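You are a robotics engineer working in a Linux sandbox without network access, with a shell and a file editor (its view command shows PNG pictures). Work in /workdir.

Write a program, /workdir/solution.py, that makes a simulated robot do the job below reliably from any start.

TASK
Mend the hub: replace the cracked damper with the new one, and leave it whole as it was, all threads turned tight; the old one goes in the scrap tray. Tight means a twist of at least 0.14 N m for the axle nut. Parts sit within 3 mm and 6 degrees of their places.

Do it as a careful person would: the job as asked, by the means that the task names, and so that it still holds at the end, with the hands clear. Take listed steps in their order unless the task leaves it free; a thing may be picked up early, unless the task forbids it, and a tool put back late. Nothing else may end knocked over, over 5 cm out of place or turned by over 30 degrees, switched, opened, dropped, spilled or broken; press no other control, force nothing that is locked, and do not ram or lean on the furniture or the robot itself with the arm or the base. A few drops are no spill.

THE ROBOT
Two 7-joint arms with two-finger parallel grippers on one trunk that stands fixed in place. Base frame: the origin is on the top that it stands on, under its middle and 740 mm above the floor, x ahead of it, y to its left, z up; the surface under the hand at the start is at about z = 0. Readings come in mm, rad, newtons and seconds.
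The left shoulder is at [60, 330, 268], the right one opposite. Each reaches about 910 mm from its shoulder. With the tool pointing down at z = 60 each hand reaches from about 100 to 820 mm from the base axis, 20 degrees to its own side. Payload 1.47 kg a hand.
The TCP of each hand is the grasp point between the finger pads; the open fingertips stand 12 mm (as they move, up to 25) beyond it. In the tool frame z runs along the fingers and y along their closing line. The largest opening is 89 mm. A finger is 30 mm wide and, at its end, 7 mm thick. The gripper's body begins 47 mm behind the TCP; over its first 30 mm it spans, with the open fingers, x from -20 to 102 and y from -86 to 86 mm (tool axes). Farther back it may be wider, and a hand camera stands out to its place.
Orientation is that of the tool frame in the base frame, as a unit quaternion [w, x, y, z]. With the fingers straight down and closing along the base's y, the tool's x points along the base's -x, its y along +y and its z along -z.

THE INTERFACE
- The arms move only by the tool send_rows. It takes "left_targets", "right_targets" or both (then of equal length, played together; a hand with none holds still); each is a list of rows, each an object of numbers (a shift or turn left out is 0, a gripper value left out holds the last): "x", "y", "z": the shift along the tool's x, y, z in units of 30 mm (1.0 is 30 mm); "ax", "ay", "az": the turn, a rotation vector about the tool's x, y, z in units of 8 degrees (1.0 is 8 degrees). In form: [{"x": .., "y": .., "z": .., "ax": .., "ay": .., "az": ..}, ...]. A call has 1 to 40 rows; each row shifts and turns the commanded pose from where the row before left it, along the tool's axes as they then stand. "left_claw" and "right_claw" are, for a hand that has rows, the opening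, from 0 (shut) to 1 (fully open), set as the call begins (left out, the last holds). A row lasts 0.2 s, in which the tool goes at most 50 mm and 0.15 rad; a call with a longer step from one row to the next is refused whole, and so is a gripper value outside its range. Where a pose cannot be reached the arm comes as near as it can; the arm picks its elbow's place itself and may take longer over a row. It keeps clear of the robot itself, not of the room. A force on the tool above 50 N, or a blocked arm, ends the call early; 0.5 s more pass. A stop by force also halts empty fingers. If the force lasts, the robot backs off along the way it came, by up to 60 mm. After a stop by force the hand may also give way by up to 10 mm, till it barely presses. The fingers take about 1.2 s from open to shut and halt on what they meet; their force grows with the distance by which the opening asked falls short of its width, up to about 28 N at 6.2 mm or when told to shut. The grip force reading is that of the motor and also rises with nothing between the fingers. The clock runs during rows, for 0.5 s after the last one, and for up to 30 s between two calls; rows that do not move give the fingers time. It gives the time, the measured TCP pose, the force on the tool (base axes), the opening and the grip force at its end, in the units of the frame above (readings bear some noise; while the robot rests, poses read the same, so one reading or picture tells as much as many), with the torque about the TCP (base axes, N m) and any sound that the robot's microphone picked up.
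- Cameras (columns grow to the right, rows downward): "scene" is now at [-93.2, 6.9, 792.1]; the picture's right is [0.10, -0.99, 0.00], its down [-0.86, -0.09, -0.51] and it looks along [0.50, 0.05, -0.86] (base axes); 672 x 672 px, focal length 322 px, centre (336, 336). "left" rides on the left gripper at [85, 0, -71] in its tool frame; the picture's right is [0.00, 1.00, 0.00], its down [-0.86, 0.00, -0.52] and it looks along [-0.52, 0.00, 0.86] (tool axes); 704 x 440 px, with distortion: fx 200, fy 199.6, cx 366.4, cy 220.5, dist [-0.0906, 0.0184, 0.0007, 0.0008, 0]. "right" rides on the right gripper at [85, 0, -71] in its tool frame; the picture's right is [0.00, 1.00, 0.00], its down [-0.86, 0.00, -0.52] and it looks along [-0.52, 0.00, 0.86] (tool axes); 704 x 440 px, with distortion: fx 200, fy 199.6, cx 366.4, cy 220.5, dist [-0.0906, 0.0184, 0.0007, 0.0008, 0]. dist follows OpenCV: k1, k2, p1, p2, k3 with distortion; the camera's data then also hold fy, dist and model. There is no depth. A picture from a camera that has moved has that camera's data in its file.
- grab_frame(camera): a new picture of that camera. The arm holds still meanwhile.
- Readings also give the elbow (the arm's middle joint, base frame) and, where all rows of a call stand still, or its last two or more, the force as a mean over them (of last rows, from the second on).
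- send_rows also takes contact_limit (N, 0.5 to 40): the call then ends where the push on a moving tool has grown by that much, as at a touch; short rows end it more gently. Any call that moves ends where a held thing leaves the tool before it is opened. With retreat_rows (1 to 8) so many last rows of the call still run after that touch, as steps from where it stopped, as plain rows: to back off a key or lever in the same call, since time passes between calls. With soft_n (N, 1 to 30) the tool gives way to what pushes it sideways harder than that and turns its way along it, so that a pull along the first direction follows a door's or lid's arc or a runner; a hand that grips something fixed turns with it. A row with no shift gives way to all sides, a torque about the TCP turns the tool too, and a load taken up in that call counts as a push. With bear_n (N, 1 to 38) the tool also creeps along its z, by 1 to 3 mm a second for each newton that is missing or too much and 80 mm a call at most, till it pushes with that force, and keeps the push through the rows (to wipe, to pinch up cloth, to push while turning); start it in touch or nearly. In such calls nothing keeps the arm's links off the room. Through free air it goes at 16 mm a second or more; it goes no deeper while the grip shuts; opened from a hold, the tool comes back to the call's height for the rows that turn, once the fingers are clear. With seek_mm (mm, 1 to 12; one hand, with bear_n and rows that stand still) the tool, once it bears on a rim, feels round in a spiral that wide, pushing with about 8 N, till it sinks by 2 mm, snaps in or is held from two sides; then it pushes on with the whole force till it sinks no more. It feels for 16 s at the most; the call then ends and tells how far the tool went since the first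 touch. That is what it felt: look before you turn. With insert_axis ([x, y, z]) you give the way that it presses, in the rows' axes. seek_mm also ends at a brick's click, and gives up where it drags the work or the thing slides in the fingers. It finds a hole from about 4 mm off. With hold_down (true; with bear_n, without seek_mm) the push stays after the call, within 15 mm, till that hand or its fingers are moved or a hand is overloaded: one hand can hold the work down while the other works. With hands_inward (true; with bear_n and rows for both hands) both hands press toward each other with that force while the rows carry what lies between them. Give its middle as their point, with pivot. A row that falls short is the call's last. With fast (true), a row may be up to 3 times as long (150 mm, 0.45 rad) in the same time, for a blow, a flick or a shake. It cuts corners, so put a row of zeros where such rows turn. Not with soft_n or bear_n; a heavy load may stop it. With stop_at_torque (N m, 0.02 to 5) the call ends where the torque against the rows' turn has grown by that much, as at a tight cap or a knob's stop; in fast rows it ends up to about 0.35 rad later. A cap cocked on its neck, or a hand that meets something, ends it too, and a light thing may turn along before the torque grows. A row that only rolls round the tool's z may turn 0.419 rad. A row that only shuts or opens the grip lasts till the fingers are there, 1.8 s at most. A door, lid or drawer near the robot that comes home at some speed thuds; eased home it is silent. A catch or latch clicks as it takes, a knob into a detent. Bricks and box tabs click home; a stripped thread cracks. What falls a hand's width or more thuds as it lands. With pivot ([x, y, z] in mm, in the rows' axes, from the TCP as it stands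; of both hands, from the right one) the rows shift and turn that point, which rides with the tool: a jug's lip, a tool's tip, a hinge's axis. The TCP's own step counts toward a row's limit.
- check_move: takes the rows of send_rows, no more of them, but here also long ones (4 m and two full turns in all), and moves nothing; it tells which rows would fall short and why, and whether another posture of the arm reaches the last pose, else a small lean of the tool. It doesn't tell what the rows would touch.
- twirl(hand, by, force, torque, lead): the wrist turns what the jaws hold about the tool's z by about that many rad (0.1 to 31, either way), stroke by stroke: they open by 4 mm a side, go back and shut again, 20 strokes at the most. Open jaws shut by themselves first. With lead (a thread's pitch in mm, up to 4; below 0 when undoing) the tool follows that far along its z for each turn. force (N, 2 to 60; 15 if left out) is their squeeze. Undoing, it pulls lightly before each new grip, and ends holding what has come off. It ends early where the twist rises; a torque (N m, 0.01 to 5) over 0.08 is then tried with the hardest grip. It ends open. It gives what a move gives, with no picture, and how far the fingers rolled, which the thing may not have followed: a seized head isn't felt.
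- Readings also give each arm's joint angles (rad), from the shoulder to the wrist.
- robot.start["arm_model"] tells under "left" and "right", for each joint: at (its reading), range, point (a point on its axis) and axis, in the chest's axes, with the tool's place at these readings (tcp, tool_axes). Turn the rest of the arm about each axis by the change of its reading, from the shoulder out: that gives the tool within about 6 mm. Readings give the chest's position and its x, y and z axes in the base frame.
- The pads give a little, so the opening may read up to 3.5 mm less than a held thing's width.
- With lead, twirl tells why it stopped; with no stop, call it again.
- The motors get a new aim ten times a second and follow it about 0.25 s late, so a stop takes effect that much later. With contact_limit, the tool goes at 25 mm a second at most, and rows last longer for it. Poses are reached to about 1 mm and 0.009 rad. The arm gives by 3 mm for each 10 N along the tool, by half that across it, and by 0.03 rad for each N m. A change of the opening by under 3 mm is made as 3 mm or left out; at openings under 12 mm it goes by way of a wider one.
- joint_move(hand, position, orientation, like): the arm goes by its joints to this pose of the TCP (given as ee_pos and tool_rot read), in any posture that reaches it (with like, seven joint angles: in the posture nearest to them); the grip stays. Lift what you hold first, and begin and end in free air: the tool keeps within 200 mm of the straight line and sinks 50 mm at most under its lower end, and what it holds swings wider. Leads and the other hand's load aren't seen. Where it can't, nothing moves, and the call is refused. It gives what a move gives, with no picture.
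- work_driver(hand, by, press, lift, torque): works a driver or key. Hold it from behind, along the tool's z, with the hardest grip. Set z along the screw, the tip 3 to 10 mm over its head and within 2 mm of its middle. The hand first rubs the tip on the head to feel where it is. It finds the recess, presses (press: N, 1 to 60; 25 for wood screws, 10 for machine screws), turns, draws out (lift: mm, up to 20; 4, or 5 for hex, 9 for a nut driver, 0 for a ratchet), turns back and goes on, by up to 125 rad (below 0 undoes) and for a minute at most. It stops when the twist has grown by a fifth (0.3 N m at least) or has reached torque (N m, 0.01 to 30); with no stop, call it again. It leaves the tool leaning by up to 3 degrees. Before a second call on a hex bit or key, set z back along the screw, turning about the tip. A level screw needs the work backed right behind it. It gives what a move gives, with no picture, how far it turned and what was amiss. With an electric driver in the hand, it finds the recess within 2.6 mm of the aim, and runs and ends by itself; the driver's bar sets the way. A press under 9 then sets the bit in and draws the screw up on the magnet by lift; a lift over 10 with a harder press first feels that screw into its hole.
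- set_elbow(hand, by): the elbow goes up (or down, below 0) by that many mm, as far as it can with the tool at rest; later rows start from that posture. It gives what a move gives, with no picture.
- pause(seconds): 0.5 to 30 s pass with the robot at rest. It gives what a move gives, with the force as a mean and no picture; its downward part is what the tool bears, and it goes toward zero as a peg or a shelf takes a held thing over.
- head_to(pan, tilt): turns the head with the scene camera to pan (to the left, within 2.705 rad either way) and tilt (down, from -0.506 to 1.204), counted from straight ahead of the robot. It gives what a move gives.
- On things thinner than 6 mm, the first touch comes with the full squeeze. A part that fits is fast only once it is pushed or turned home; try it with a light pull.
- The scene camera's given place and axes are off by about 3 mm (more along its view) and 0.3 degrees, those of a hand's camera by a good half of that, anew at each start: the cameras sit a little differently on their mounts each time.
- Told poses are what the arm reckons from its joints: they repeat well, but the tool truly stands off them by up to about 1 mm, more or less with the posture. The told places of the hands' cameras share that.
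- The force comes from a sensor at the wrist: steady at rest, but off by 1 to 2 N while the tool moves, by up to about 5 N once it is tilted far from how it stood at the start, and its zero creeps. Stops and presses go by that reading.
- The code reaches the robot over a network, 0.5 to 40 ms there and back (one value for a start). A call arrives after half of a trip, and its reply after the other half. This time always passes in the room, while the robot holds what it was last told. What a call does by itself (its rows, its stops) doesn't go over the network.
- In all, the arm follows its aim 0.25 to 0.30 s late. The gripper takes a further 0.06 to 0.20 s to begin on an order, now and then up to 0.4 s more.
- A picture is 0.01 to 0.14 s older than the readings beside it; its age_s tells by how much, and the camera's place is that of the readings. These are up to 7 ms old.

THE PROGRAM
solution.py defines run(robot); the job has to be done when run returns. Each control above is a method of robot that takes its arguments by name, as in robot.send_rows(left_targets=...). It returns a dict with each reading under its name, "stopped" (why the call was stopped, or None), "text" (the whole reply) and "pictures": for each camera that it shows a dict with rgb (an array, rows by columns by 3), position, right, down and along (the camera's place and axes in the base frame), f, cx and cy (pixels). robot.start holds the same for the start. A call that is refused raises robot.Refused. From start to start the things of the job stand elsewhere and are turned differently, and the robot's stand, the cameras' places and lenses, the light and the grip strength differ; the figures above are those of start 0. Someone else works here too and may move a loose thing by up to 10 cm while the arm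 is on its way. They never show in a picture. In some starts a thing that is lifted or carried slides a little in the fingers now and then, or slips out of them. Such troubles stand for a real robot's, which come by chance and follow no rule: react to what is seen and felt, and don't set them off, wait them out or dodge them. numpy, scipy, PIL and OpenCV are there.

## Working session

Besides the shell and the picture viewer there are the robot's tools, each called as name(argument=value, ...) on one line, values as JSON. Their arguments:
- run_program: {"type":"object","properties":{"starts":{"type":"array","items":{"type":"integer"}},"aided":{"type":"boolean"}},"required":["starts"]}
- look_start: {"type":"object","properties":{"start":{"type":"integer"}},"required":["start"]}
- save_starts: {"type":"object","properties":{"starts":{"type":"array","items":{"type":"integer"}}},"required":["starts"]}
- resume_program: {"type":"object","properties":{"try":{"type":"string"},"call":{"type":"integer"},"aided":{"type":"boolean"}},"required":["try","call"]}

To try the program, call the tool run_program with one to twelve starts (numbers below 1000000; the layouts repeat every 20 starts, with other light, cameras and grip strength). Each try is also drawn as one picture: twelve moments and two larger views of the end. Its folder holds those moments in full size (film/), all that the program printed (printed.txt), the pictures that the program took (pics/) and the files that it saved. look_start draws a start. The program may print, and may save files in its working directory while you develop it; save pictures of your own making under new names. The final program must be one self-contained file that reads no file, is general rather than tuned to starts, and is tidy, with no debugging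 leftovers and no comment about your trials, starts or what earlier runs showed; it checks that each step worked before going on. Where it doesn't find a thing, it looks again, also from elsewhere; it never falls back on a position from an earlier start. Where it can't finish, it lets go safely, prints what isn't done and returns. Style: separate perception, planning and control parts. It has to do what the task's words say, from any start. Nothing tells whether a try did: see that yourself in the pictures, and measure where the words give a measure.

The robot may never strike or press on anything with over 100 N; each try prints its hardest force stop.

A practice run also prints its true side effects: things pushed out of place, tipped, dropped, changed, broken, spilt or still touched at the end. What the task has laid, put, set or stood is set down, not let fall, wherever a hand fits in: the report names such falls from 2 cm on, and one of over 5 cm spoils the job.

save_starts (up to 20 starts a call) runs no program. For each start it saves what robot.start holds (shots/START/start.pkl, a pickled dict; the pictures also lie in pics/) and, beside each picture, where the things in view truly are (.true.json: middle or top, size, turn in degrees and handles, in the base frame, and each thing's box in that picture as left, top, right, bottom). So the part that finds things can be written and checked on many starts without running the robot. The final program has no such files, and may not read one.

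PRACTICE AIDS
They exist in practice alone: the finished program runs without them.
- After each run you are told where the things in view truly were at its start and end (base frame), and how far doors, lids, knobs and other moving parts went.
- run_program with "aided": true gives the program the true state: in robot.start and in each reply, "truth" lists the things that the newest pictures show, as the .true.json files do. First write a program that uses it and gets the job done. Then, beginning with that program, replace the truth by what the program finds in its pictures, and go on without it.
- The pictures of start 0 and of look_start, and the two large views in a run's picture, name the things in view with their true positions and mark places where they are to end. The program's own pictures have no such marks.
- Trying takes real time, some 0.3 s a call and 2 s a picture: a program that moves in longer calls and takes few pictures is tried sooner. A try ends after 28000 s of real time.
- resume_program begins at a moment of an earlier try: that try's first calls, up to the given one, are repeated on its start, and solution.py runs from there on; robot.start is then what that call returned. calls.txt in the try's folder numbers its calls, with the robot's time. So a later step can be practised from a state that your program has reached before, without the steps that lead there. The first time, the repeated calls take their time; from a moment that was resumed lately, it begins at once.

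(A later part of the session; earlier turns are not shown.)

```bash
cd /workdir; ls; wc -l src/*.py; cat dev/build.sh; cat src/10_geometry.py src/20_parts.py
```

```text
dev
pics
runs
shots
solution.py
src
start0
summ.py
  172 src/10_geometry.py
  193 src/20_parts.py
  388 src/30_vision.py
  262 src/40_planning.py
  155 src/50_control.py
  390 src/60_job.py
 1560 total
cd /workdir && cat src/*.py "$@" > solution.py && python3 -c "import ast;ast.parse(open('solution.py').read())" && wc -l solution.py
"""Mend the hub: take it apart, swap the cracked damper for the new one, and build it up again.

Lengths are in mm and forces in N. Angles are in degrees unless a name says otherwise.
A pose is a 4 x 4 matrix. The file has four parts: models, perception, planning and control.
"""
import math
from contextlib import suppress
from copy import copy
from dataclasses import dataclass, replace
from functools import lru_cache, partial

import cv2
import numpy as np
from scipy.ndimage import maximum_filter
from scipy.spatial import ConvexHull
from scipy.spatial.transform import Rotation


# ======================================================================================
# Models: frames, and the shapes of the parts
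# ======================================================================================

def turn(axis, degrees):
    return small_move(degrees * np.eye(6)[3 + "xyz".index(axis)])


def shift(x=0.0, y=0.0, z=0.0):
    pose = np.eye(4)
    pose[:3, 3] = x, y, z
    return pose


def upright(x, y, z, yaw=0.0):
    return shift(x, y, z) @ turn("z", yaw)


def raised(pose, height):
    return shift(z=height) @ pose


def backed(tool, distance):
    """A tool pose drawn back along its fingers."""
    return tool @ shift(z=-distance)


def spun(pose, angle):
    """A pose turned about the vertical through its origin."""
    return shift(*pose[:3, 3]) @ turn("z", angle) @ shift(*-pose[:3, 3]) @ pose


def small_move(step):
    """The pose made of a shift step[:3] and a rotation vector step[3:]."""
    pose = shift(*step[:3])
    pose[:3, :3] = cv2.Rodrigues(np.radians(np.asarray(step[3:], float)))[0]
    return pose


def step_between(start, goal):
    """The step that small_move turns into the way from start to goal."""
    way = inverse(start) @ goal
    return np.r_[way[:3, 3], np.degrees(Rotation.from_matrix(way[:3, :3]).as_rotvec())]


def apply(pose, points):
    return np.asarray(points, float) @ pose[:3, :3].T + pose[:3, 3]


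def inverse(pose):
    return np.linalg.inv(pose)


def heading(pose):
    """The turn about the vertical of a pose whose z points more or less up or down."""
    up = math.copysign(1.0, pose[2, 2])
    return math.degrees(math.atan2(pose[1, 0] - up * pose[0, 1], pose[0, 0] + up * pose[1, 1]))


def tilt(pose):
    return math.degrees(math.acos(np.clip(pose[2, 2], -1.0, 1.0)))


def wrap(angle, period=360.0):
    return (angle + period / 2) % period - period / 2


def apart(a, b):
    """The level distance between two poses."""
    return float(np.linalg.norm(a[:2, 3] - b[:2, 3]))


def alike(a, b, within):
    """Whether two poses differ by less than so many mm and degrees."""
    return np.abs(step_between(a, b)).max() < within


def ring(radius, z, count=32, centre=(0.0, 0.0), phase=0.0):
    angles = np.radians(phase) + np.arange(count) * 2 * np.pi / count
    return np.c_[centre[0] + radius * np.cos(angles), centre[1] + radius * np.sin(angles), np.full(count, z)]


def prism(radius, low, high, **options):
    return np.vstack([ring(radius, low, **options), ring(radius, high, **options)])


def block(xs, ys, zs):
    return np.stack(np.meshgrid(xs, ys, zs, indexing="ij"), axis=-1).reshape(-1, 3).astype(float)


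class Shape:
    """A rigid thing as convex solids, with closed outlines marked on its level faces.

    Edges are kept as sample points with their direction and the normals of the two faces
    that meet there. Plain solids hide edges but show none of their own.
    """

    def __init__(self, solids=(), marks=(), plain=(), spacing=1.5):
        self.hulls = [ConvexHull(points) for points in [*solids, *plain]]
        self.planes = [np.unique(hull.equations.round(5), axis=0) for hull in self.hulls]
        self.corners = np.vstack([hull.points for hull in self.hulls])
        self.centres = np.array([hull.points.mean(axis=0) for hull in self.hulls])
        self.radii = np.array([np.linalg.norm(hull.points - hull.points.mean(axis=0), axis=1).max() for hull in self.hulls])
        edges = []
        for hull in self.hulls[:len(solids)]:
            normals = hull.equations[:, :3]
            for face, neighbours in enumerate(hull.neighbors):
                for k, other in enumerate(neighbours):
                    if other > face and normals[face] @ normals[other] < 0.9999:
                        a, b = hull.points[np.delete(hull.simplices[face], k)]
                        edges.append((a, b, normals[face], normals[other], normals[face] @ normals[other] < 0.8))
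        for outline, facing in marks:
            normal = np.array([0.0, 0.0, facing])
            edges += [(a, b, normal, normal, True) for a, b in zip(outline, np.roll(outline, -1, axis=0))]
        samples = []
        for a, b, first, second, sharp in edges:
            length = np.linalg.norm(b - a)
            count = max(1, round(length / spacing))
            samples += [[*(a + (b - a) * (i + 0.5) / count), *((b - a) / length), *first, *second, sharp]
                        for i in range(count)]
        samples = np.array(samples, float).reshape(-1, 13)
        points, _, first, second = np.split(samples[:, :12], 4, axis=1)
        flush = self.holds(points + 0.2 * (first - second)) | self.holds(points + 0.2 * (second - first))
        samples = samples[~flush | self.holds(points + 0.2 * (first + second)) | (first == second).all(axis=1)]
        self.points, self.tangents, self.first, self.second = np.split(samples[:, :12], 4, axis=1)
        self.sharp = samples[:, 12] > 0

    def holds(self, points, depth=0.0):
        return np.any([(points @ planes[:, :3].T + planes[:, 3]).max(axis=1) < -depth for planes in self.planes], axis=0)

    def hides(self, eye, points, margin):
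        """Which points lie behind this shape, grown by margin, as seen from eye (all in its frame)."""
        hidden, sight, centres = np.zeros(len(points), bool), points - eye, self.centres - eye
        along, square = centres @ sight.T, (sight * sight).sum(axis=1)
        share = np.clip(along / square, 0, 1)
        near = (centres * centres).sum(axis=1)[:, None] - share * (2 * along - share * square) < (self.radii[:, None] + 2) ** 2
        for index in np.flatnonzero(near.any(axis=1)):
            planes, rays = self.planes[index], near[index] & ~hidden
            slope = planes[:, :3] @ sight[rays].T + 1e-9
            crossing = (margin - planes[:, :3] @ eye - planes[:, 3])[:, None] / slope
            hidden[rays] = np.where(slope < 0, crossing, 0.0).max(axis=0) < np.where(slope > 0, crossing, 1.0).min(axis=0)
        return hidden

    def edges(self, pose, eye, screens=()):
        """The points and directions (own frame) of the edges seen from eye past (shape, pose) screens."""
        local_eye = apply(inverse(pose), eye)
        sight = local_eye - self.points
        first, second = (sight * self.first).sum(1) > 0, (sight * self.second).sum(1) > 0
        keep = np.flatnonzero((first != second) | (first & self.sharp))
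        keep = keep[~self.hides(local_eye, self.points[keep], -0.25)]
        for shape, place in screens:
            into = inverse(place)
            keep = keep[~shape.hides(apply(into, eye), apply(into @ pose, self.points[keep]), 0.8)]
        return self.points[keep], self.tangents[keep]


SPROCKET_TOP = 38.7
LEVEL, UPSIDE_DOWN = np.eye(4), turn("x", 180)


def polar(radius, angle):
    return radius * math.cos(math.radians(angle)), radius * math.sin(math.radians(angle))


def bore(radius, height):
    return [(ring(radius, height, 24), 1), (ring(radius, 0.0, 24), -1)]


def carrier_shape(whole=True):
    """The sprocket with its boss, or the round boss alone."""
    top = SPROCKET_TOP
    boss = np.vstack([ring(23.85, top, 64), ring(23.2, 53.0, 64)])
    rings = [(ring(radius, 55.0, count), 1) for radius, count in ((18.3, 48), (10.9, 32), (6.3, 20))]
    if not whole:
        return Shape([boss], rings)
    teeth = [(*polar(radius, 10 * tooth + angle), top) for tooth in range(36)
             for angle, radius in ((-1.5, 69.4), (1.5, 69.4), (4.3, 76.0), (5.7, 76.0))]
    holes = [(ring(6.45, top, 12, polar(56.9, angle)), 1) for angle in range(0, 360, 45)]
    bolts = [prism(6.2, top, top + 5.5, count=6, centre=polar(40.4, angle)) for angle in range(45, 360, 90)]
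    return Shape([boss, *bolts], [(np.array(teeth), 1), *holes, *rings],
                 [prism(76.0, top - 5, top), prism(56.0, 0.0, top), prism(18.3, top, 55.0)], spacing=2.5)


def damper_shape():
    """Two rubber blocks and the bridge that joins them. The origin lies 40 mm out from the axle, along x."""
    def layer(side, z, inset):
        outer, inner, gap, slot = 57.0 - inset, 26.4 + inset, 5.5 + inset, 2.6 + inset / 2
        arc = np.linspace(math.asin(slot / outer), math.pi / 4 - math.asin(gap / outer), 5)
        ends = (math.asin(slot / inner), math.pi / 4 - math.asin(gap / inner))
        return [(radius * math.cos(angle) - 40, side * radius * math.sin(angle), z)
                for radius, angles in ((outer, arc), (inner, ends)) for angle in angles]

    blocks = [np.array([point for z, inset in ((0, 1.4), (4, 0), (21, 0), (24, 1.4)) for point in layer(side, z, inset)])
              for side in (1, -1)]
    return Shape([*blocks, block((-6.3, 8.9), (-3.35, 3.35), (19, 24))])


def tray_shape():
    walls = [block((-70, 70), (side * 46, side * 50), (0, 28)) for side in (1, -1)]
    walls += [block((side * 66, side * 70), (-46, 46), (0, 28)) for side in (1, -1)]
    return Shape([*walls, block((-66, 66), (-46, 46), (0, 4))], spacing=4.0)


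FULL_OPENING, CAMERA = 89.0, (85.0, 0.0, -71.0)
SLACK = 12.0


def finger_reach(width):
    """How far the fingertips stand beyond the TCP at this opening."""
    return math.sqrt(60.0 ** 2 - ((width - 14) / 2) ** 2) - 34.8


def hand_down(x, y, z, direction):
    """The tool pose with the fingers straight down and the camera standing out in this direction."""
    return upright(x, y, z, direction) @ turn("x", 180)


def finger_points(width, side, profile):
    """Corners of one finger in the tool frame, from (back from the tip, out from the pad) pairs."""
    return np.array([(x, side * (width / 2 + out), finger_reach(width) - back)
                     for back, out in profile for x in (-15, 0, 15)])


def hand_shape(width):
    """What of the hand stands in its own camera's way."""
    profiles = (((0, 0), (0, 7), (18, 11), (48, 0), (48, 11)), ((42, 0), (40, 17), (80, 42), (90, 0)))
    fingers = [finger_points(width, side, profile) for side in (1, -1) for profile in profiles]
    return Shape(plain=[*fingers, block((-40, 15), (-58, 58), (-120, -44))])


@lru_cache(maxsize=64)
def hand_points(width):
    """Points on the outside of fingers, body, camera and wrist, in the tool frame."""
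    profile = ((0, 0), (0, 7), (18, 11), (30, 11), (42, 18), (55, 25), (68, 35), (85, 42))
    return np.vstack([finger_points(width, 1, profile), finger_points(width, -1, profile),
                      block((-22, 0, 22), np.linspace(-45, 45, 7), (-47,)),
                      block((-40, 40), (-40, -20, 0, 20, 40), (-80,)),
                      block(np.linspace(30, 104, 7), (-16, 0, 16), (-68,)),
                      *(ring(50, -back, 8) for back in range(120, 300, 40))])


@dataclass(frozen=True, eq=False)
class Grip:
    """A way to hold a part."""
    tool: np.ndarray              # the tool's pose in the part's frame
    width: float
    opening: float                # with which the fingers come in
    drawback: float = 0.0
    slack: float = 0.0            # how far above its place the part may be let go, for the fingertips' sake


def pinches(width, opening, tips, directions, x=0.0, **options):
    """Grips from above, with the fingertips at the given height in the part's frame."""
    return tuple(Grip(hand_down(x, 0, tips + finger_reach(width), direction), width, opening, **options)
                 for direction in directions)


def pinches_round(width, opening, frames, depths):
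    """Grips that close along the y of a frame and come from all round it, the tips so deep past its origin."""
    ways = [frame @ turn("y", angle) @ turn("z", flip) for frame in frames for angle in range(0, 360, 15) for flip in (0, 180)]
    return tuple(Grip(way @ shift(aside, 0, depth - finger_reach(width)), width, opening,
                      1 + (max(depths) - depth) / 5 + abs(aside) / 20, slack=SLACK)
                 for way in ways for depth in depths for aside in (-7, 0, 7))


def diameters(height, angles):
    return [upright(0, 0, height, angle) for angle in angles]


@dataclass(frozen=True, eq=False)
class Part:
    """A thing on the bench. Its origin is the middle of its underside."""
    name: str
    shape: Shape
    colour: str
    period: float                 # the turn after which it looks the same; 0 if it is round
    seat: float = 0.0             # the height of its underside on the whole hub
    grips: tuple = ()             # the grips with which it can be fitted
    spare_grips: tuple = ()       # further grips, for where it lies awkwardly
    attitudes: tuple = (LEVEL,)   # the ways in which it can rest, from upright to the farthest from that
    weight: float = 0.0

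    @property
    def height(self):
        return float(self.shape.corners[:, 2].max())

    @property
    def radius(self):
        return float(np.linalg.norm(self.shape.corners[:, :2], axis=1).max())

    def middle(self, pose):
        return apply(pose, (0.0, 0.0, self.height / 2))

    def likeness(self, pose):
        """How near a pose comes to each of the attitudes, from -1 to 1."""
        return [attitude[2, :3] @ pose[2, :3] for attitude in self.attitudes]

    def plainest(self, pose):
        """Of the poses that look like this one, the nearest to an attitude."""
        return max((pose @ turn("z", angle) for angle in range(0, 360, self.period or 2)), key=lambda pose: max(self.likeness(pose)))

    def leanings(self):
        """Attitudes some 30 degrees apart that cover the ways in which it may lean."""
        slopes = range(0, round(max(60, *map(tilt, self.attitudes))) + 1, 30)
        counts = [max(1, round(math.sin(math.radians(slope)) * self.period / 30)) for slope in slopes]
        return [turn("y", slope) @ turn("z", self.period * k / count) for slope, count in zip(slopes, counts) for k in range(count)]

    def resting(self, attitude):
        """Its pose when it lies on the level z = 0 in this attitude, its middle over the origin."""
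        return shift(*-self.middle(attitude)[:2], -apply(attitude, self.shape.corners)[:, 2].min()) @ attitude


ALL_ROUND = range(0, 360, 30)
NUT = Part("axle nut", Shape([prism(10.95, 1.8, 13, count=6), prism(12.2, 0, 1.8)], bore(5.9, 13), spacing=1.2),
           "brass", 60, 167.5, pinches(19.0, 36, 2.5, range(0, 360, 60)),
           pinches_round(19.0, 36, diameters(6.5, (0, 60, 120)), (0, 2.5, 5))
           + pinches_round(21.5, 36, diameters(6.5, (90,)), (0, 2.5, 5)),
           (LEVEL, turn("x", 90), turn("y", 90), UPSIDE_DOWN))
WASHER = Part("washer", Shape([prism(13.95, 0, 2.5, count=48)], bore(6.7, 2.5), spacing=1.2), "brass", 0, 165.0,
              pinches(28.0, 40, -4.0, ALL_ROUND) + pinches(28.0, 35, -0.5, ALL_ROUND, drawback=2.0))
COLLAR = Part("collar", Shape([prism(10.9, 0, 18, count=40)], bore(6.8, 18), spacing=1.2),
              "steel", 0, 147.0, pinches(22.0, 38, 4.0, ALL_ROUND),
              pinches_round(22.0, 36, diameters(9, range(0, 180, 30)), (0, 3, 6)), (LEVEL, turn("y", 90)))
CARRIER = Part("sprocket carrier", carrier_shape(), "steel", 90, 92.0, pinches(47.5, 64, 40.5, range(0, 360, 90)),
               weight=6.8)
NEW_DAMPER = Part("new damper", damper_shape(), "black", 360, 88.0, pinches(70.0, 81, 16.0, (0, 180), x=14.0),
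                  pinches_round(70.0, 84, [shift(4, 0, 12)], (-3, 3, 9))
                  + pinches_round(34.0, 50, [upright(0, 0, 12, 90)], (-4, 2, 8))
                  + pinches_round(24.0, 40, [shift(2, 0, 12) @ turn("x", 90)], (0, 10)),
                  (LEVEL, turn("y", 90), turn("y", -90), turn("x", 90) @ turn("z", 45), turn("x", -90) @ turn("z", -45),
                   UPSIDE_DOWN))
OLD_DAMPER = replace(NEW_DAMPER, name="cracked damper", colour="tan")
TRAY = Part("scrap tray", tray_shape(), "red", 180)
REST = Part("washer rest", Shape([block((-25, 25), (-3, 3), (0, 7))]), "tan", 180)
BOSS = carrier_shape(whole=False)

# The hub on its block, and the board. Their frame lies on the bench under the axle, with x away from the robot.
BOARD_TOP, BLOCK_TOP, RIM_TOP, AXLE_TOP = 12.0, 34.5, 103.0, 184.0
BOARD_X, BOARD_Y = (-82.0, 218.0), (-400.0, 400.0)
REST_PLACE = shift(48, -332, BOARD_TOP)
TRAY_FLOOR = 4.0
THREAD_PITCH, THREAD_START = 1.25, 174.5
POCKETS = [upright(0, 0, NEW_DAMPER.seat, angle) @ shift(40) for angle in range(45, 360, 90)]
HUB = Shape([block((-79.7, 79.7), (-79.7, 79.7), (BOARD_TOP, BLOCK_TOP))],
            [(ring(radius, z, 64), 1) for radius, z in ((74.1, 86.8), (25.5, 107.0), (15.9, 107.0))],
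            [prism(74, BLOCK_TOP, 86.7), prism(63.5, 86.7, RIM_TOP), prism(25.4, RIM_TOP, 106.9),
             prism(6.0, RIM_TOP, AXLE_TOP, count=12)], spacing=2.5)
```

```bash
cd /workdir; cat src/40_planning.py
```

```text
# ======================================================================================
# Planning
# ======================================================================================

NEAREST, FARTHEST, MOST_TWIST, MOST_LEAN, WRIST = 140.0, 705.0, 165.0, 64.0, 250.0
TOUCH = 1.5                       # fingertips that feel their way down may be planned this far into a surface
PARKING = {NUT: (160, -45), COLLAR: (160, 15), CARRIER: (55, -185)}
SPARE_ROOM = ((140, -130), (150, 60), (130, 150))


class Obstacle:
    """All the room under some points: their level outline, up to the highest of them."""

    def __init__(self, points, passable=True):
        self.sides = ConvexHull(points[:, :2]).equations
        self.top = float(points[:, 2].max())
        self.passable = passable

    def distances(self, points):
        return (self.sides[:, :2] @ points[:, :2].T + self.sides[:, 2:]).max(axis=0)

    def gap(self, points):
        """The room left by the points. Height counts fourfold, as the hand feels its way down."""
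        return float(np.maximum(self.distances(points), 4 * (points[:, 2] - self.top)).min())


class Bench:
    """What is known of the bench: where the hub stands, and where each thing was last seen."""

    def __init__(self, hub, shoulders):
        self.board = self.hub = hub
        self.places = {part: self.seat(part) for part in (NUT, WASHER, COLLAR, CARRIER)}
        self.places[REST] = hub @ REST_PLACE
        self.missing = {TRAY: hub @ shift(70, 280), NEW_DAMPER: hub @ shift(20, 170)}
        self.disturbed = set()
        self.full_pockets = list(POCKETS)
        board, table = block(BOARD_X, BOARD_Y, (BOARD_TOP,)), block((-900, 900), (-900, 900), (0,))
        shirt = block((-150, 300), (BOARD_Y[1] + 50, 700), (90,))
        leaflet = [block((BOARD_X[1] + 10 + top / 3, 500), (-570, -20), (top + 90,)) for top in (0, 90, 180)]
        self.surroundings = [Obstacle(apply(hub, points)) for points in (board, table, shirt, *leaflet)]
        self.surroundings += [Obstacle(ring(radius, top, centre=centre), passable=False) for centre, radius, top
                              in [((10, 0), 55, 600), *((shoulder[:2], 80, 330) for shoulder in shoulders)]]

    def seat(self, part):
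        return raised(self.hub, part.seat)

    def on_axle(self, pose):
        return apart(pose, self.hub) < 5 and CARRIER.seat - 5 < pose[2, 3] < AXLE_TOP and pose[2, 2] > 0

    def in_pocket(self, pose):
        steps = [np.abs(step_between(self.hub @ pocket, pose)) for pocket in POCKETS]
        return any(step[:3].max() < 3.5 and step[3:].max() < 6 for step in steps)

    def seated(self, pose):
        return self.on_axle(pose) or self.in_pocket(pose)

    @property
    def covered(self):
        return CARRIER in self.places and np.abs(step_between(self.seat(CARRIER), self.places[CARRIER])[:3]).max() < 3

    def move_hub(self, hub):
        self.places.update({part: hub @ inverse(self.hub) @ pose for part, pose in self.places.items() if self.seated(pose)})
        self.hub = hub

    def note(self, part, pose):
        self.places[part] = shift(*(self.hub - pose)[:2, 3]) @ pose if self.on_axle(pose) else pose
        self.missing.pop(part, None)

    def last_seen(self, part):
        return self.places.get(part, self.missing.get(part))

    def lose(self, part, near):
        self.places.pop(part, None)
        self.missing[part] = near

    def disturb(self, part):
        """Notes that a part may now lie in any way."""
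        self.lose(part, self.last_seen(part))
        self.disturbed.add(part)

    def landings(self, part, near):
        """Where a part that was lost near a place may lie: level poses, each with its half width and the attitudes."""
        below = shift(*near[:2, 3], BOARD_TOP)
        top = raised(self.hub, CARRIER.seat + SPROCKET_TOP if self.covered else RIM_TOP + 6)
        return [(below, 230, part.attitudes), (below, 110, part.leanings()), (raised(self.hub, BLOCK_TOP), 90, part.attitudes),
                (top, 60, part.leanings()), (self.seat(part), 45 if part.period == 360 else 10, [LEVEL])]

    def things(self, without=()):
        """The shape and pose of the hub and of all that lies on and around it."""
        things = [] if HUB in without else [(HUB, self.hub)]
        things += [(NEW_DAMPER.shape, self.hub @ pocket) for pocket in self.full_pockets]
        return things + [(part.shape, pose) for part, pose in self.places.items() if part not in without]

    def obstacles(self, without=()):
        return self.surroundings + [Obstacle(apply(pose, hull.points))
                                    for shape, pose in self.things(without) for hull in shape.hulls]

    def free_spot(self, part, wish, room=25.0):
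        """The place on the board nearest to wish (board frame) with that much room round the part."""
        edge = part.radius + 10
        spots = block(*(np.arange(low + edge, high - edge, 5) for low, high in (BOARD_X, BOARD_Y)), (BOARD_TOP,))
        gaps = np.min([obstacle.distances(apply(self.board, spots))
                       for obstacle in self.obstacles([part]) if obstacle.top > BOARD_TOP + 1], axis=0)
        cost = np.linalg.norm(spots[:, :2] - wish, axis=1) + 30 * np.maximum(part.radius + room - gaps, 0)
        return self.board @ shift(*spots[cost.argmin()])

    def clearance(self, part, pose):
        """How far a part has to rise to come free of a place."""
        if self.on_axle(pose):
            return AXLE_TOP - pose[2, 3]
        return 25.0 if apply(pose, part.shape.corners)[:, 2].min() > BOARD_TOP + 2 else 5.0


def all_round(pose, step=30):
    """The pose turned about the vertical in steps."""
    return [spun(pose, angle) for angle in range(0, 360, step)]


def gap_between(part, first, second):
    """How far a part has moved or turned from one pose to the other, in mm."""
    turned = abs(wrap(step_between(first, second)[5], part.period)) if part.period else 0.0
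    return max(float(np.linalg.norm(part.middle(first) - part.middle(second))), math.radians(turned) * min(part.radius, 30) / 2)


def bearing(shoulder, pose):
    return math.degrees(math.atan2(pose[1, 3] - shoulder[1], pose[0, 3] - shoulder[0]))


def awkwardness(hand, tool, widths, obstacles):
    """How tight a tool pose is for the arm and among the obstacles; infinite if it cannot be had.

    Poses like one that has failed before count as tighter.
    """
    wrist, lean = backed(tool, WRIST), 180 - tilt(tool)
    reach = float(np.linalg.norm(wrist[:2, 3] - hand.shoulder[:2]))
    twist = abs(wrap(heading(tool) - bearing(hand.shoulder, wrist)))
    margins = [(FARTHEST - reach) / 4, (reach - NEAREST) / 4, (MOST_TWIST - twist) / 2, 2 * (MOST_LEAN - lean)]
    if min(margins) <= 0:
        return math.inf
    points = apply(tool, np.vstack([hand_points(width) for width in widths]))
    for obstacle in obstacles:
        margins.append(obstacle.gap(points))
        if margins[-1] <= 0:
            return math.inf
    setbacks = sum(apart(tool, pose) < 50 and np.trace(tool[:3, :3].T @ pose[:3, :3]) > 2.8 for pose in hand.setbacks)
    return float(np.exp(-np.array(margins) / 6).sum()) + twist / 3000 + reach / 5000 + lean / 100 + 3 * setbacks


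@dataclass
class Plan:
    """Which hand takes a part with which grip, and a function that lists where the part may go."""
    hand: "Hand"
    grip: Grip
    goals: callable
    cost: float


def easiest_goal(hand, grip, tool, held, goals, obstacles):
    """The cost and pose of the easiest goal for a part that is held like this by a hand now at tool."""
    def cost(goal):
        end = raised(goal, TOUCH + grip.slack) @ inverse(held)
        return (awkwardness(hand, end, (grip.width, grip.opening), obstacles)
                + abs(wrap(heading(end) - heading(tool))) / 3000)

    return min(((cost(goal), goal) for goal in goals), key=lambda entry: entry[0])


def plan_carry(hands, grips, start, goals, obstacles):
    """The easiest plan by which to take a part from start to one of the poses that goals() lists, or None."""
    beginnings = [(grip.drawback + awkwardness(hand, raised(start, TOUCH) @ grip.tool, (grip.width, grip.opening), obstacles),
                   hand, grip) for hand in hands for grip in grips]
    best, poses = Plan(None, None, goals, math.inf), goals()
    for first, hand, grip in sorted(beginnings, key=lambda entry: entry[0]):
        if first < best.cost:
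            cost = first + easiest_goal(hand, grip, start @ grip.tool, inverse(grip.tool), poses, obstacles)[0]
            best = min(best, Plan(hand, grip, goals, cost), key=lambda plan: plan.cost)
    return best if best.hand else None


def spare_places(bench, part, attitude):
    """A function that lists poses in this attitude on free parts of the board.

    A part on its side is laid lengthwise on the board, where a hand has room to lean over either end.
    """
    return lambda: [pose for wish in SPARE_ROOM for pose in all_round(bench.free_spot(part, wish, 50) @ part.resting(attitude))
                    if abs(pose[:3, 2] @ bench.board[:3, 0]) < 0.3]


def plan_relay(hands, bench, part):
    """A plan that moves an awkwardly lying part to a free place, as nearly upright as one grip can turn it."""
    start = bench.places[part]
    plans = (plan_carry(hands, part.grips + part.spare_grips, start, spare_places(bench, part, attitude), bench.obstacles([part]))
             for attitude in part.attitudes[:np.argmax(part.likeness(start)) + 1])
    return next(filter(None, plans), None)


def plan_drag(hands, bench, part):
    """For a part that is hemmed in: a hand, and the poses between which its shut fingertips draw it out. Or None."""
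    pose, obstacles, strokes = bench.places[part], bench.obstacles([part]), []
    top = shift(*part.middle(pose)[:2], apply(pose, part.shape.corners)[:, 2].max())
    for direction in ALL_ROUND:
        for lean, flip in ((20, 90), (20, 270), (35, 90), (35, 270), (50, 90), (50, 270)):
            stroke = [top @ turn("z", direction) @ shift(x) @ turn("y", lean) @ hand_down(-7, 0, finger_reach(0), flip) for x in (0, 45)]
            strokes += [(sum(awkwardness(hand, tool, [0], obstacles) for tool in stroke), hand, stroke) for hand in hands]
    cost, hand, stroke = min(strokes, key=lambda entry: entry[0])
    return (hand, *stroke) if cost < math.inf else None


def viewpoint(hands, target, height, back, obstacles):
    """The easiest hand and tool pose that look down on a place, from higher up if need be."""
    views = [(hand, hand_down(*target[:2, 3], height + extra, direction) @ shift(-back - extra), extra)
             for hand in hands for direction in ALL_ROUND for extra in (0, 70, 140)]
    return min(views, key=lambda view: view[2] + awkwardness(view[0], view[1], [FULL_OPENING], obstacles))[:2]


def close_viewpoints(hands, bench, part, pose):
    """A hand, and three tool poses in which its camera has a clear and close view of a part from different sides."""
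    middle, obstacles = part.middle(pose), bench.obstacles()
    lowest = apply(pose, part.shape.corners)[:, 2].max() + 40 + part.radius / 2

    def clear(tool):
        return not any(shape.hides(apply(inverse(place) @ tool, CAMERA), apply(inverse(place), [middle + (0, 0, 10)]), 0).any()
                       for shape, place in bench.things() if not bench.on_axle(pose))

    tools = [(extra / 60, hand_down(*middle[:2], lowest + extra, direction)) for direction in ALL_ROUND for extra in (0, 40, 80, 130, 190)]
    tools = [(cost + 20 * (not clear(tool)), tool) for cost, tool in tools]
    choices = []
    for hand in hands:
        rated, chosen = [(cost + awkwardness(hand, tool, [FULL_OPENING], obstacles), tool) for cost, tool in tools], []
        for _ in range(3):
            chosen.append(min(rated, key=lambda entry: entry[0]))
            rated = [(cost + 4 * max(tool[:2, 0] @ chosen[-1][1][:2, 0] + 0.3, 0) ** 2, tool) for cost, tool in rated]
        choices.append((sum(cost for cost, _ in chosen), hand, [tool for cost, tool in chosen if cost < math.inf]))
    return min(choices, key=lambda entry: entry[0])[1:]


def route(hand, goal, points, obstacles):
    """Legs of tool poses up, across and down to the goal that keep the points (tool frame) over the obstacles.

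    The hand turns the way round that keeps its last joint within its range.
    """
    start = hand.aim
    swing = wrap(bearing(hand.shoulder, backed(goal, WRIST)) - bearing(hand.shoulder, backed(start, WRIST)))
    spin = wrap(hand.twist + heading(goal) - heading(start) - swing) - hand.twist + swing
    leans = [step_between(hand_down(*pose[:3, 3], heading(pose)), pose) for pose in (start, goal)]

    def between(share, height):
        return (hand_down(*(start[:2, 3] + share * (goal[:2, 3] - start[:2, 3])), height, heading(start) + share * spin)
                @ small_move((1 - share) * leans[0] + share * leans[1]))

    swept = np.vstack([apply(between(share, 0.0), points) for share in np.linspace(0, 1, 25)])
    height = BOARD_TOP + 25 - swept[:, 2].min()
    for obstacle in obstacles:
        near = obstacle.distances(swept) < 15
        if obstacle.passable and near.any():
            height = max(height, obstacle.top + 15 - swept[near, 2].min())
    last = max(goal[2, 3], height)
    first = max(start[2, 3], last)
    shares = np.linspace(0, 1, math.ceil(max(abs(spin) / 150, np.linalg.norm(leans) / 20)) + 2)[1:]
    return [between(0, first)], [between(share, first + share * (last - first)) for share in shares], [goal]
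```

```bash
cd /workdir; cat src/50_control.py; cat dev/debug.py dev/drop.py
```

```text
# ======================================================================================
# Control
# ======================================================================================

HOVER = 45.0


class Mishap(Exception):
    """A step went wrong in a way that another try may put right."""


class Slip(Mishap):
    """A part has left the fingers."""

    def __init__(self, part, pose):
        super().__init__(f"the {part.name} slipped out of the fingers")
        self.part, self.pose = part, pose


class Stuck(Exception):
    """The job cannot go on."""


class Link:
    """The robot, with its newest readings."""

    def __init__(self, robot):
        self.robot = robot
        self.readings = dict(robot.start)

    def call(self, control, **arguments):
        """Runs a control, and returns why it stopped or None."""
        try:
            self.readings.update(getattr(self.robot, control)(**arguments))
        except self.robot.Refused as refusal:
            raise Mishap(f"the robot refused a call: {refusal}") from refusal
        return self.readings["stopped"]


@dataclass
class Load:
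    """A part in the fingers, with its pose in the tool frame."""
    part: Part
    grip: Grip
    pose: np.ndarray


def rows_between(start, goal, pace):
    """The rows of a straight move in steps of at most pace."""
    way, rotation = np.split(step_between(start, goal), 2)
    count = math.ceil(max(np.linalg.norm(way) / pace, np.linalg.norm(rotation) / 8.0) - 1e-3)
    steps = [small_move([0, 0, 0, *rotation * k / count])[:3, :3].T @ way / count for k in range(count)]
    return [dict(zip(("x", "y", "z", "ax", "ay", "az"), np.r_[step / 30.0, rotation / count / 8.0].tolist()))
            for step in steps]


class Hand:
    """One arm with its gripper and camera."""

    def __init__(self, link, side):
        self.link, self.side = link, side
        model = link.readings["arm_model"][side]
        self.shoulder = np.add(model["point"][0], link.readings["chest position"])
        self.roll_sense = -np.sign(np.dot(model["axis"][6], model["tool_axes"][2]))
        self.bias, self.mount, self.cast = np.eye(4), np.eye(4), np.zeros(2)
        self.load, self.setbacks = None, []
        self.aim = self.pose

    def reading(self, name):
        return np.array(self.link.readings[f"{self.side}_{name}"], float)

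    @property
    def pose(self):
        pose = shift(*self.reading("ee_pos"))
        pose[:3, :3] = Rotation.from_quat(np.roll(self.reading("tool_rot"), -1)).as_matrix()
        return self.bias @ pose

    @property
    def width(self):
        return float(self.reading("gripper_width"))

    @property
    def twist(self):
        """How far the last joint has turned the hand to the left, seen from above."""
        return self.roll_sense * math.degrees(self.reading("joint angles")[6])

    @property
    def rest_pose(self):
        outward = np.sign(self.shoulder[1])
        return hand_down(self.shoulder[0] + 250, self.shoulder[1] + 130 * outward, 330, 0)

    def correct(self, bias, mount, cast):
        self.aim = bias @ inverse(self.bias) @ self.aim
        self.bias, self.mount, self.cast = bias, mount, cast

    def look(self):
        picture = self.link.robot.grab_frame(camera=self.side)["pictures"][self.side]
        return View(picture, self.bias, self.mount, [(hand_shape(self.width), self.pose)], self.cast)

    def send(self, rows, opening=None, **options):
        if opening is not None:
            options[f"{self.side}_claw"] = min(opening / FULL_OPENING, 1.0)
        stopped = self.link.call("send_rows", **{f"{self.side}_targets": rows}, **options)
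        if self.load and (self.width < 0.7 * self.load.grip.width or "left the tool" in (stopped or "")):
            load, self.load, self.aim = self.load, None, self.pose
            self.set_opening(load.grip.opening)
            raise Slip(load.part, self.pose @ load.pose)
        return stopped

    def move(self, *legs, pace=45.0, opening=None, **options):
        """Goes through each leg's poses, with a halt after each leg. Returns whether a touch stopped it."""
        rows, goal = [], self.aim
        for leg in legs:
            before = len(rows)
            for pose in leg if isinstance(leg, list) else [leg]:
                rows, goal = rows + rows_between(goal, pose, pace), pose
            rows += [{}] * (len(rows) > before)
        rows, stopped = rows[:-1] or [{}], None
        while rows and not stopped:
            rows, stopped = rows[40:], self.send(rows[:40], opening, **options)
        error = step_between(goal, self.pose)
        arrived = not stopped and np.abs(error).max() < 6
        self.aim = goal @ small_move(0.25 * error) if arrived else self.pose
        if not arrived and not (stopped and "contact_limit" in options):
            self.setbacks.append(goal)
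            raise Mishap(f"the {self.side} hand did not get to its goal: {stopped or 'out of reach'}")
        return bool(stopped)

    def set_opening(self, opening):
        self.send([{}], opening)

    def let_go(self, opening):
        """Opens the fingers and draws them back."""
        self.load = None
        self.set_opening(opening)
        self.move(backed(self.aim, HOVER), pace=15)

    def raise_elbow(self):
        """Brings an elbow that has swung outward back up, clear of the room."""
        if abs(self.reading("elbow")[1]) > abs(self.shoulder[1]) + 120:
            self.link.call("set_elbow", hand=self.side, by=200)
            self.aim = self.pose

    def seek(self):
        """Presses the held part on, feeling round for its fit."""
        self.send([{}] * 3, bear_n=8, seek_mm=3)
        self.aim = self.pose

    def twirl(self, by, torque):
        stopped = self.link.call("twirl", hand=self.side, by=by, force=30, torque=torque,
                                 lead=math.copysign(THREAD_PITCH, by))
        self.aim = self.pose
        return stopped or ""


# ---------------- development logging (not part of the final file)
import pickle as _pickle, builtins as _b, time as _time, traceback as _tb
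_LOG = open('log.txt', 'w'); _S = {'n': 0, 'link': None, 'truth': [], 'calls': 0}
_TN = {'axle nut': 'axle nut', 'washer': 'axle washer', 'collar': 'axle collar', 'sprocket carrier': 'sprocket carrier',
       'new damper': 'damper', 'cracked damper': 'cracked damper', 'scrap tray': 'scrap tray'}
def _log(*a):
    c = _S['link'].readings['clock'] if _S['link'] else 0
    _b.print(f'[{c:.0f}]', *a, file=_LOG); _LOG.flush()
def print(*a):
    _b.print(*a); _log('PRINT', *a)
def _ps(p): return 'None' if p is None else f'({p[0,3]:.1f},{p[1,3]:.1f},{p[2,3]:.1f} h{heading(p):.1f} t{min(tilt(p),180-tilt(p)):.1f})'
def _truth(part, near):
    ts = [t for t in _S['truth'] if t['name'] == _TN.get(part.name) and 'centre' in t]
    if not ts: return ''
    t = min(ts, key=lambda t: np.linalg.norm(np.array(t['centre']) - near[:3, 3]))
    return f"TRUE {t['centre'][0]:.0f},{t['centre'][1]:.0f},{t['foot_top_z'][0]:.0f}/{t['centre'][2]:.0f} h{t['yaw']:.0f} t{t['tilt']}"
_call0 = Link.call
def _call(self, control, **a):
    _S['link'] = self; _S['calls'] += 1; r = _call0(self, control, **a); R = self.readings
    side = a.get('hand') or ('left' if 'left_targets' in a else 'right')
    extra = [l for l in R['text'].split('\n') if not l.startswith(('left_', 'right_', 'chest', 'head', 'clock', 'stopped in row', 'stops so far', 'left joints', 'right joints', 'truth'))]
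    q = Rotation.from_quat(np.roll(R[side + '_tool_rot'], -1)).as_matrix(); p = shift(*R[side + '_ee_pos']); p[:3, :3] = q
    _log('   .', control[:5], side[0], len(a.get(side + '_targets', [])), {k: v for k, v in a.items() if 'targets' not in k and k != 'hand'} or '', _ps(p), 'F', R[side + '_contact_force'], 'Tz', R[side + '_torque'][2],
         'w', R[side + '_gripper_width'], 'j7', round(R[side + '_joint angles'][6], 1), 'elb', [round(v) for v in R[side + '_elbow']], ('STOP ' + r[:90]) if r else '', [e[:100] for e in extra] or '')
    return r
Link.call = _call
def _look(self):
    r = self.link.robot.grab_frame(camera=self.side); pic = r['pictures'][self.side]; _S['n'] += 1; _S['calls'] += 1; _S['truth'] = r.get('truth', [])
    _pickle.dump(dict(picture=pic, bias=self.bias, mount=self.mount, cast=self.cast, width=self.width, tool=self.pose, truth=_S['truth'], side=self.side,
                      load=self.load and (self.load.part.name, self.load.pose)), open(f"v{_S['n']:03d}.pkl", 'wb'))
    _log('look', _S['n'], self.side, _ps(self.pose))
    return View(pic, self.bias, self.mount, [(hand_shape(self.width), self.pose)], self.cast)
Hand.look = _look
_find0 = find
def find(view, part, centre, half, screens=(), *a, **k):
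    p = _find0(view, part, centre, half, screens, *a, **k)
    if not (_S.get('quiet') and p is None): _log('find', part.name, 'near', _ps(centre), half, '->', _ps(p), '' if p is None else f'm {match(view, part.shape, p, screens):.2f} tint {tint(view, part.shape, p, screens).round(2)}', _truth(part, centre if p is None else p))
    return p
_conf0 = confirm
def confirm(view, part, seat, screens):
    p = _conf0(view, part, seat, screens)
    _log('confirm', part.name, 'near', _ps(seat), '->', _ps(p), f'm {match(view, part.shape, seat if p is None else p, screens):.2f} tint {tint(view, part.shape, seat if p is None else p, screens).round(2)}', _truth(part, seat))
    return p
_held0 = held_pose
def held_pose(view, part, tool, held, screens):
    p = _held0(view, part, tool, held, screens); q = None if p is None else tool @ p
    _log('held', part.name, 'exp', _ps(tool @ held), '->', _ps(q), '' if p is None else f'm {match(view, part.shape, q, screens):.2f}', _truth(part, tool @ held))
    return p
_hub0 = hub_pose
def hub_pose(view, hub, covered, screens):
    p = _hub0(view, hub, covered, screens)
    _log('hub', covered, _ps(p), '' if p is None else f'm {match(view, CARRIER.shape if covered else HUB, raised(p, 92 * covered), screens):.2f}',
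         [(t['centre'][:2], t['yaw']) for t in _S['truth'] if t['name'] == 'wheel hub' and 'centre' in t])
    return p
_cal0 = calibrate
def calibrate(views, carrier, screens):
    m, p = _cal0(views, carrier, screens)
    _log('calib', m[:3, 3].round(2), np.degrees(cv2.Rodrigues(m[:3, :3])[0].ravel()).round(2), _ps(p), [round(match(v, CARRIER.shape, p, screens), 2) for v in views], _truth(CARRIER, p))
    return m, p
_sus0 = suspects
def suspects(view, part, fields, screens):
    _S['quiet'] = True; t = _time.process_time(); r = _sus0(view, part, fields, screens); _S['quiet'] = False
    _pickle.dump(dict(part=part.name, fields=fields, view=_S['n'], bench=_bench(_S['job'].bench)), open(f"sus{_S['n']:03d}.pkl", 'wb'))
    _log('suspects', part.name, len(r), [_ps(p) for p in r[:1]], _truth(part, fields[0][0]), f'{_time.process_time() - t:.0f}s'); return r
_loc0 = locate
def locate(views, part, suspect, screens):
    t = _time.process_time(); p = _loc0(views, part, suspect, screens)
    _pickle.dump(dict(part=part.name, suspect=suspect, views=list(range(_S['n'] - len(views) + 1, _S['n'] + 1)), bench=_bench(_S['job'].bench), result=p), open(f"loc{_S['n']:03d}.pkl", 'wb'))
    _log('locate', part.name, _ps(p), '' if p is None else f'mid {part.middle(p).round(1)} up {p[2, :3].round(2)} tilt {tilt(p):.0f} m {merit(views, part, p, screens):.2f}', _truth(part, suspect), f'{_time.process_time() - t:.0f}s'); return p
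def _bench(b):
    return dict(hub=b.hub, places={p.name: q for p, q in b.places.items()}, full=[i for i, p in enumerate(POCKETS) if any(p is q for q in b.full_pockets)])
_plan0 = plan_carry
def plan_carry(hands, grips, start, goals, obstacles):
    p = _plan0(hands, grips, start, goals, obstacles)
    _log('plan', _ps(start), None if p is None else (p.hand.side, _ps(start @ p.grip.tool), p.grip.width, round(p.cost, 2)))
    return p
_steps0 = Repair.steps
_PARTS = {p.name: p for p in (NUT, WASHER, COLLAR, CARRIER, NEW_DAMPER, OLD_DAMPER, TRAY, REST)}
def _save(job, k):
    b = job.bench
    if b is None: return
    ix = lambda q: [i for i, p in enumerate(POCKETS) if p is q][0]
    _pickle.dump(dict(step=k, board=b.board, hub=b.hub, places={p.name: q for p, q in b.places.items()}, missing={p.name: q for p, q in b.missing.items()},
                      fallen=[p.name for p in b.disturbed], full=[ix(q) for q in b.full_pockets], pocket=None if job.pocket is None else ix(job.pocket),
                      hands=[(h.bias, h.mount, h.aim, h.cast) for h in job.hands], model=job.hands[0].link.readings['arm_model']), open(f"state{_S['calls']:04d}.pkl", 'wb'))
    _log('saved state at call', _S['calls'], 'step', k)
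def _load(job, d):
    b = job.bench = Bench(d['board'], [h.shoulder for h in job.hands]); b.hub = d['hub']
    b.places = {_PARTS[n]: q for n, q in d['places'].items()}; b.missing = {_PARTS[n]: q for n, q in d['missing'].items()}
    b.disturbed = {_PARTS[n] for n in d['fallen']}; b.full_pockets = [POCKETS[i] for i in d['full']]; job.pocket = None if d['pocket'] is None else POCKETS[d['pocket']]
    for h, x in zip(job.hands, d['hands']): h.bias, h.mount, h.aim, h.cast = x
def _steps(self):
    _S['job'] = self; steps = _steps0(self); first = 0
    if _S.get('state'): _load(self, _S['state']); first = _S['state']['step']
    return [(n, (lambda n=n, f=f, k=k: (_S.update(step=k), _log('=====', n), _save(self, k), f()))) for k, (n, f) in enumerate(steps)][first:]
Repair.steps = _steps
_search0 = Worker.search
def _search(self, part):
    if part in self.bench.disturbed and not any(h.load for h in self.hands): _save(self, _S['step'])
    return _search0(self, part)
Worker.search = _search
_run0 = run
def run(robot):
    t = _time.time()
    if 'RESUME' in globals():
        _S['state'] = _pickle.load(open('/workdir/runs/%s/state%04d.pkl' % RESUME, 'rb')); _S['calls'] = RESUME[1]; robot.start['arm_model'] = _S['state']['model']
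    try: _run0(robot)
    except BaseException:
        _log(_tb.format_exc()); raise
    finally: _log('real seconds', round(_time.time() - t))


# ---------------- practice only: let parts fall on purpose, to exercise the recovery
import random as _random
_take0, _send0 = Worker.take, Hand.send
_DROP = {'left': None, 'done': {}}
_CHANCE = globals().get('CHANCE', {'axle nut': .55, 'washer': .5, 'collar': .55, 'sprocket carrier': .35, 'new damper': .8, 'cracked damper': .6})
def _take(self, part, plan):
    if 'rng' not in _DROP: _DROP['rng'] = _random.Random(repr(self.hands[0].mount))
    rng, key = _DROP['rng'], (_S['step'], part.name)
    _DROP['left'] = rng.randint(3, 24) if key not in _DROP['done'] and rng.random() < _CHANCE[part.name] else None
    _DROP['done'][key] = True
    return _take0(self, part, plan)
Worker.take = _take
def _send(self, rows, opening=None, **options):
    if self.load and _DROP['left'] is not None:
        if options: _DROP['left'] = None
        elif _DROP['left'] < len(rows):
            k, _DROP['left'] = _DROP['left'], None
            if k: _send0(self, rows[:k])
            load, self.load = self.load, None
            _log('FORCED DROP', load.part.name, _ps(self.pose @ load.pose))
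            _send0(self, rows[k:k + 2], load.grip.opening); self.aim = self.pose
            raise Slip(load.part, self.pose @ load.pose)
        else: _DROP['left'] -= len(rows)
    return _send0(self, rows, opening, **options)
Hand.send = _send
```

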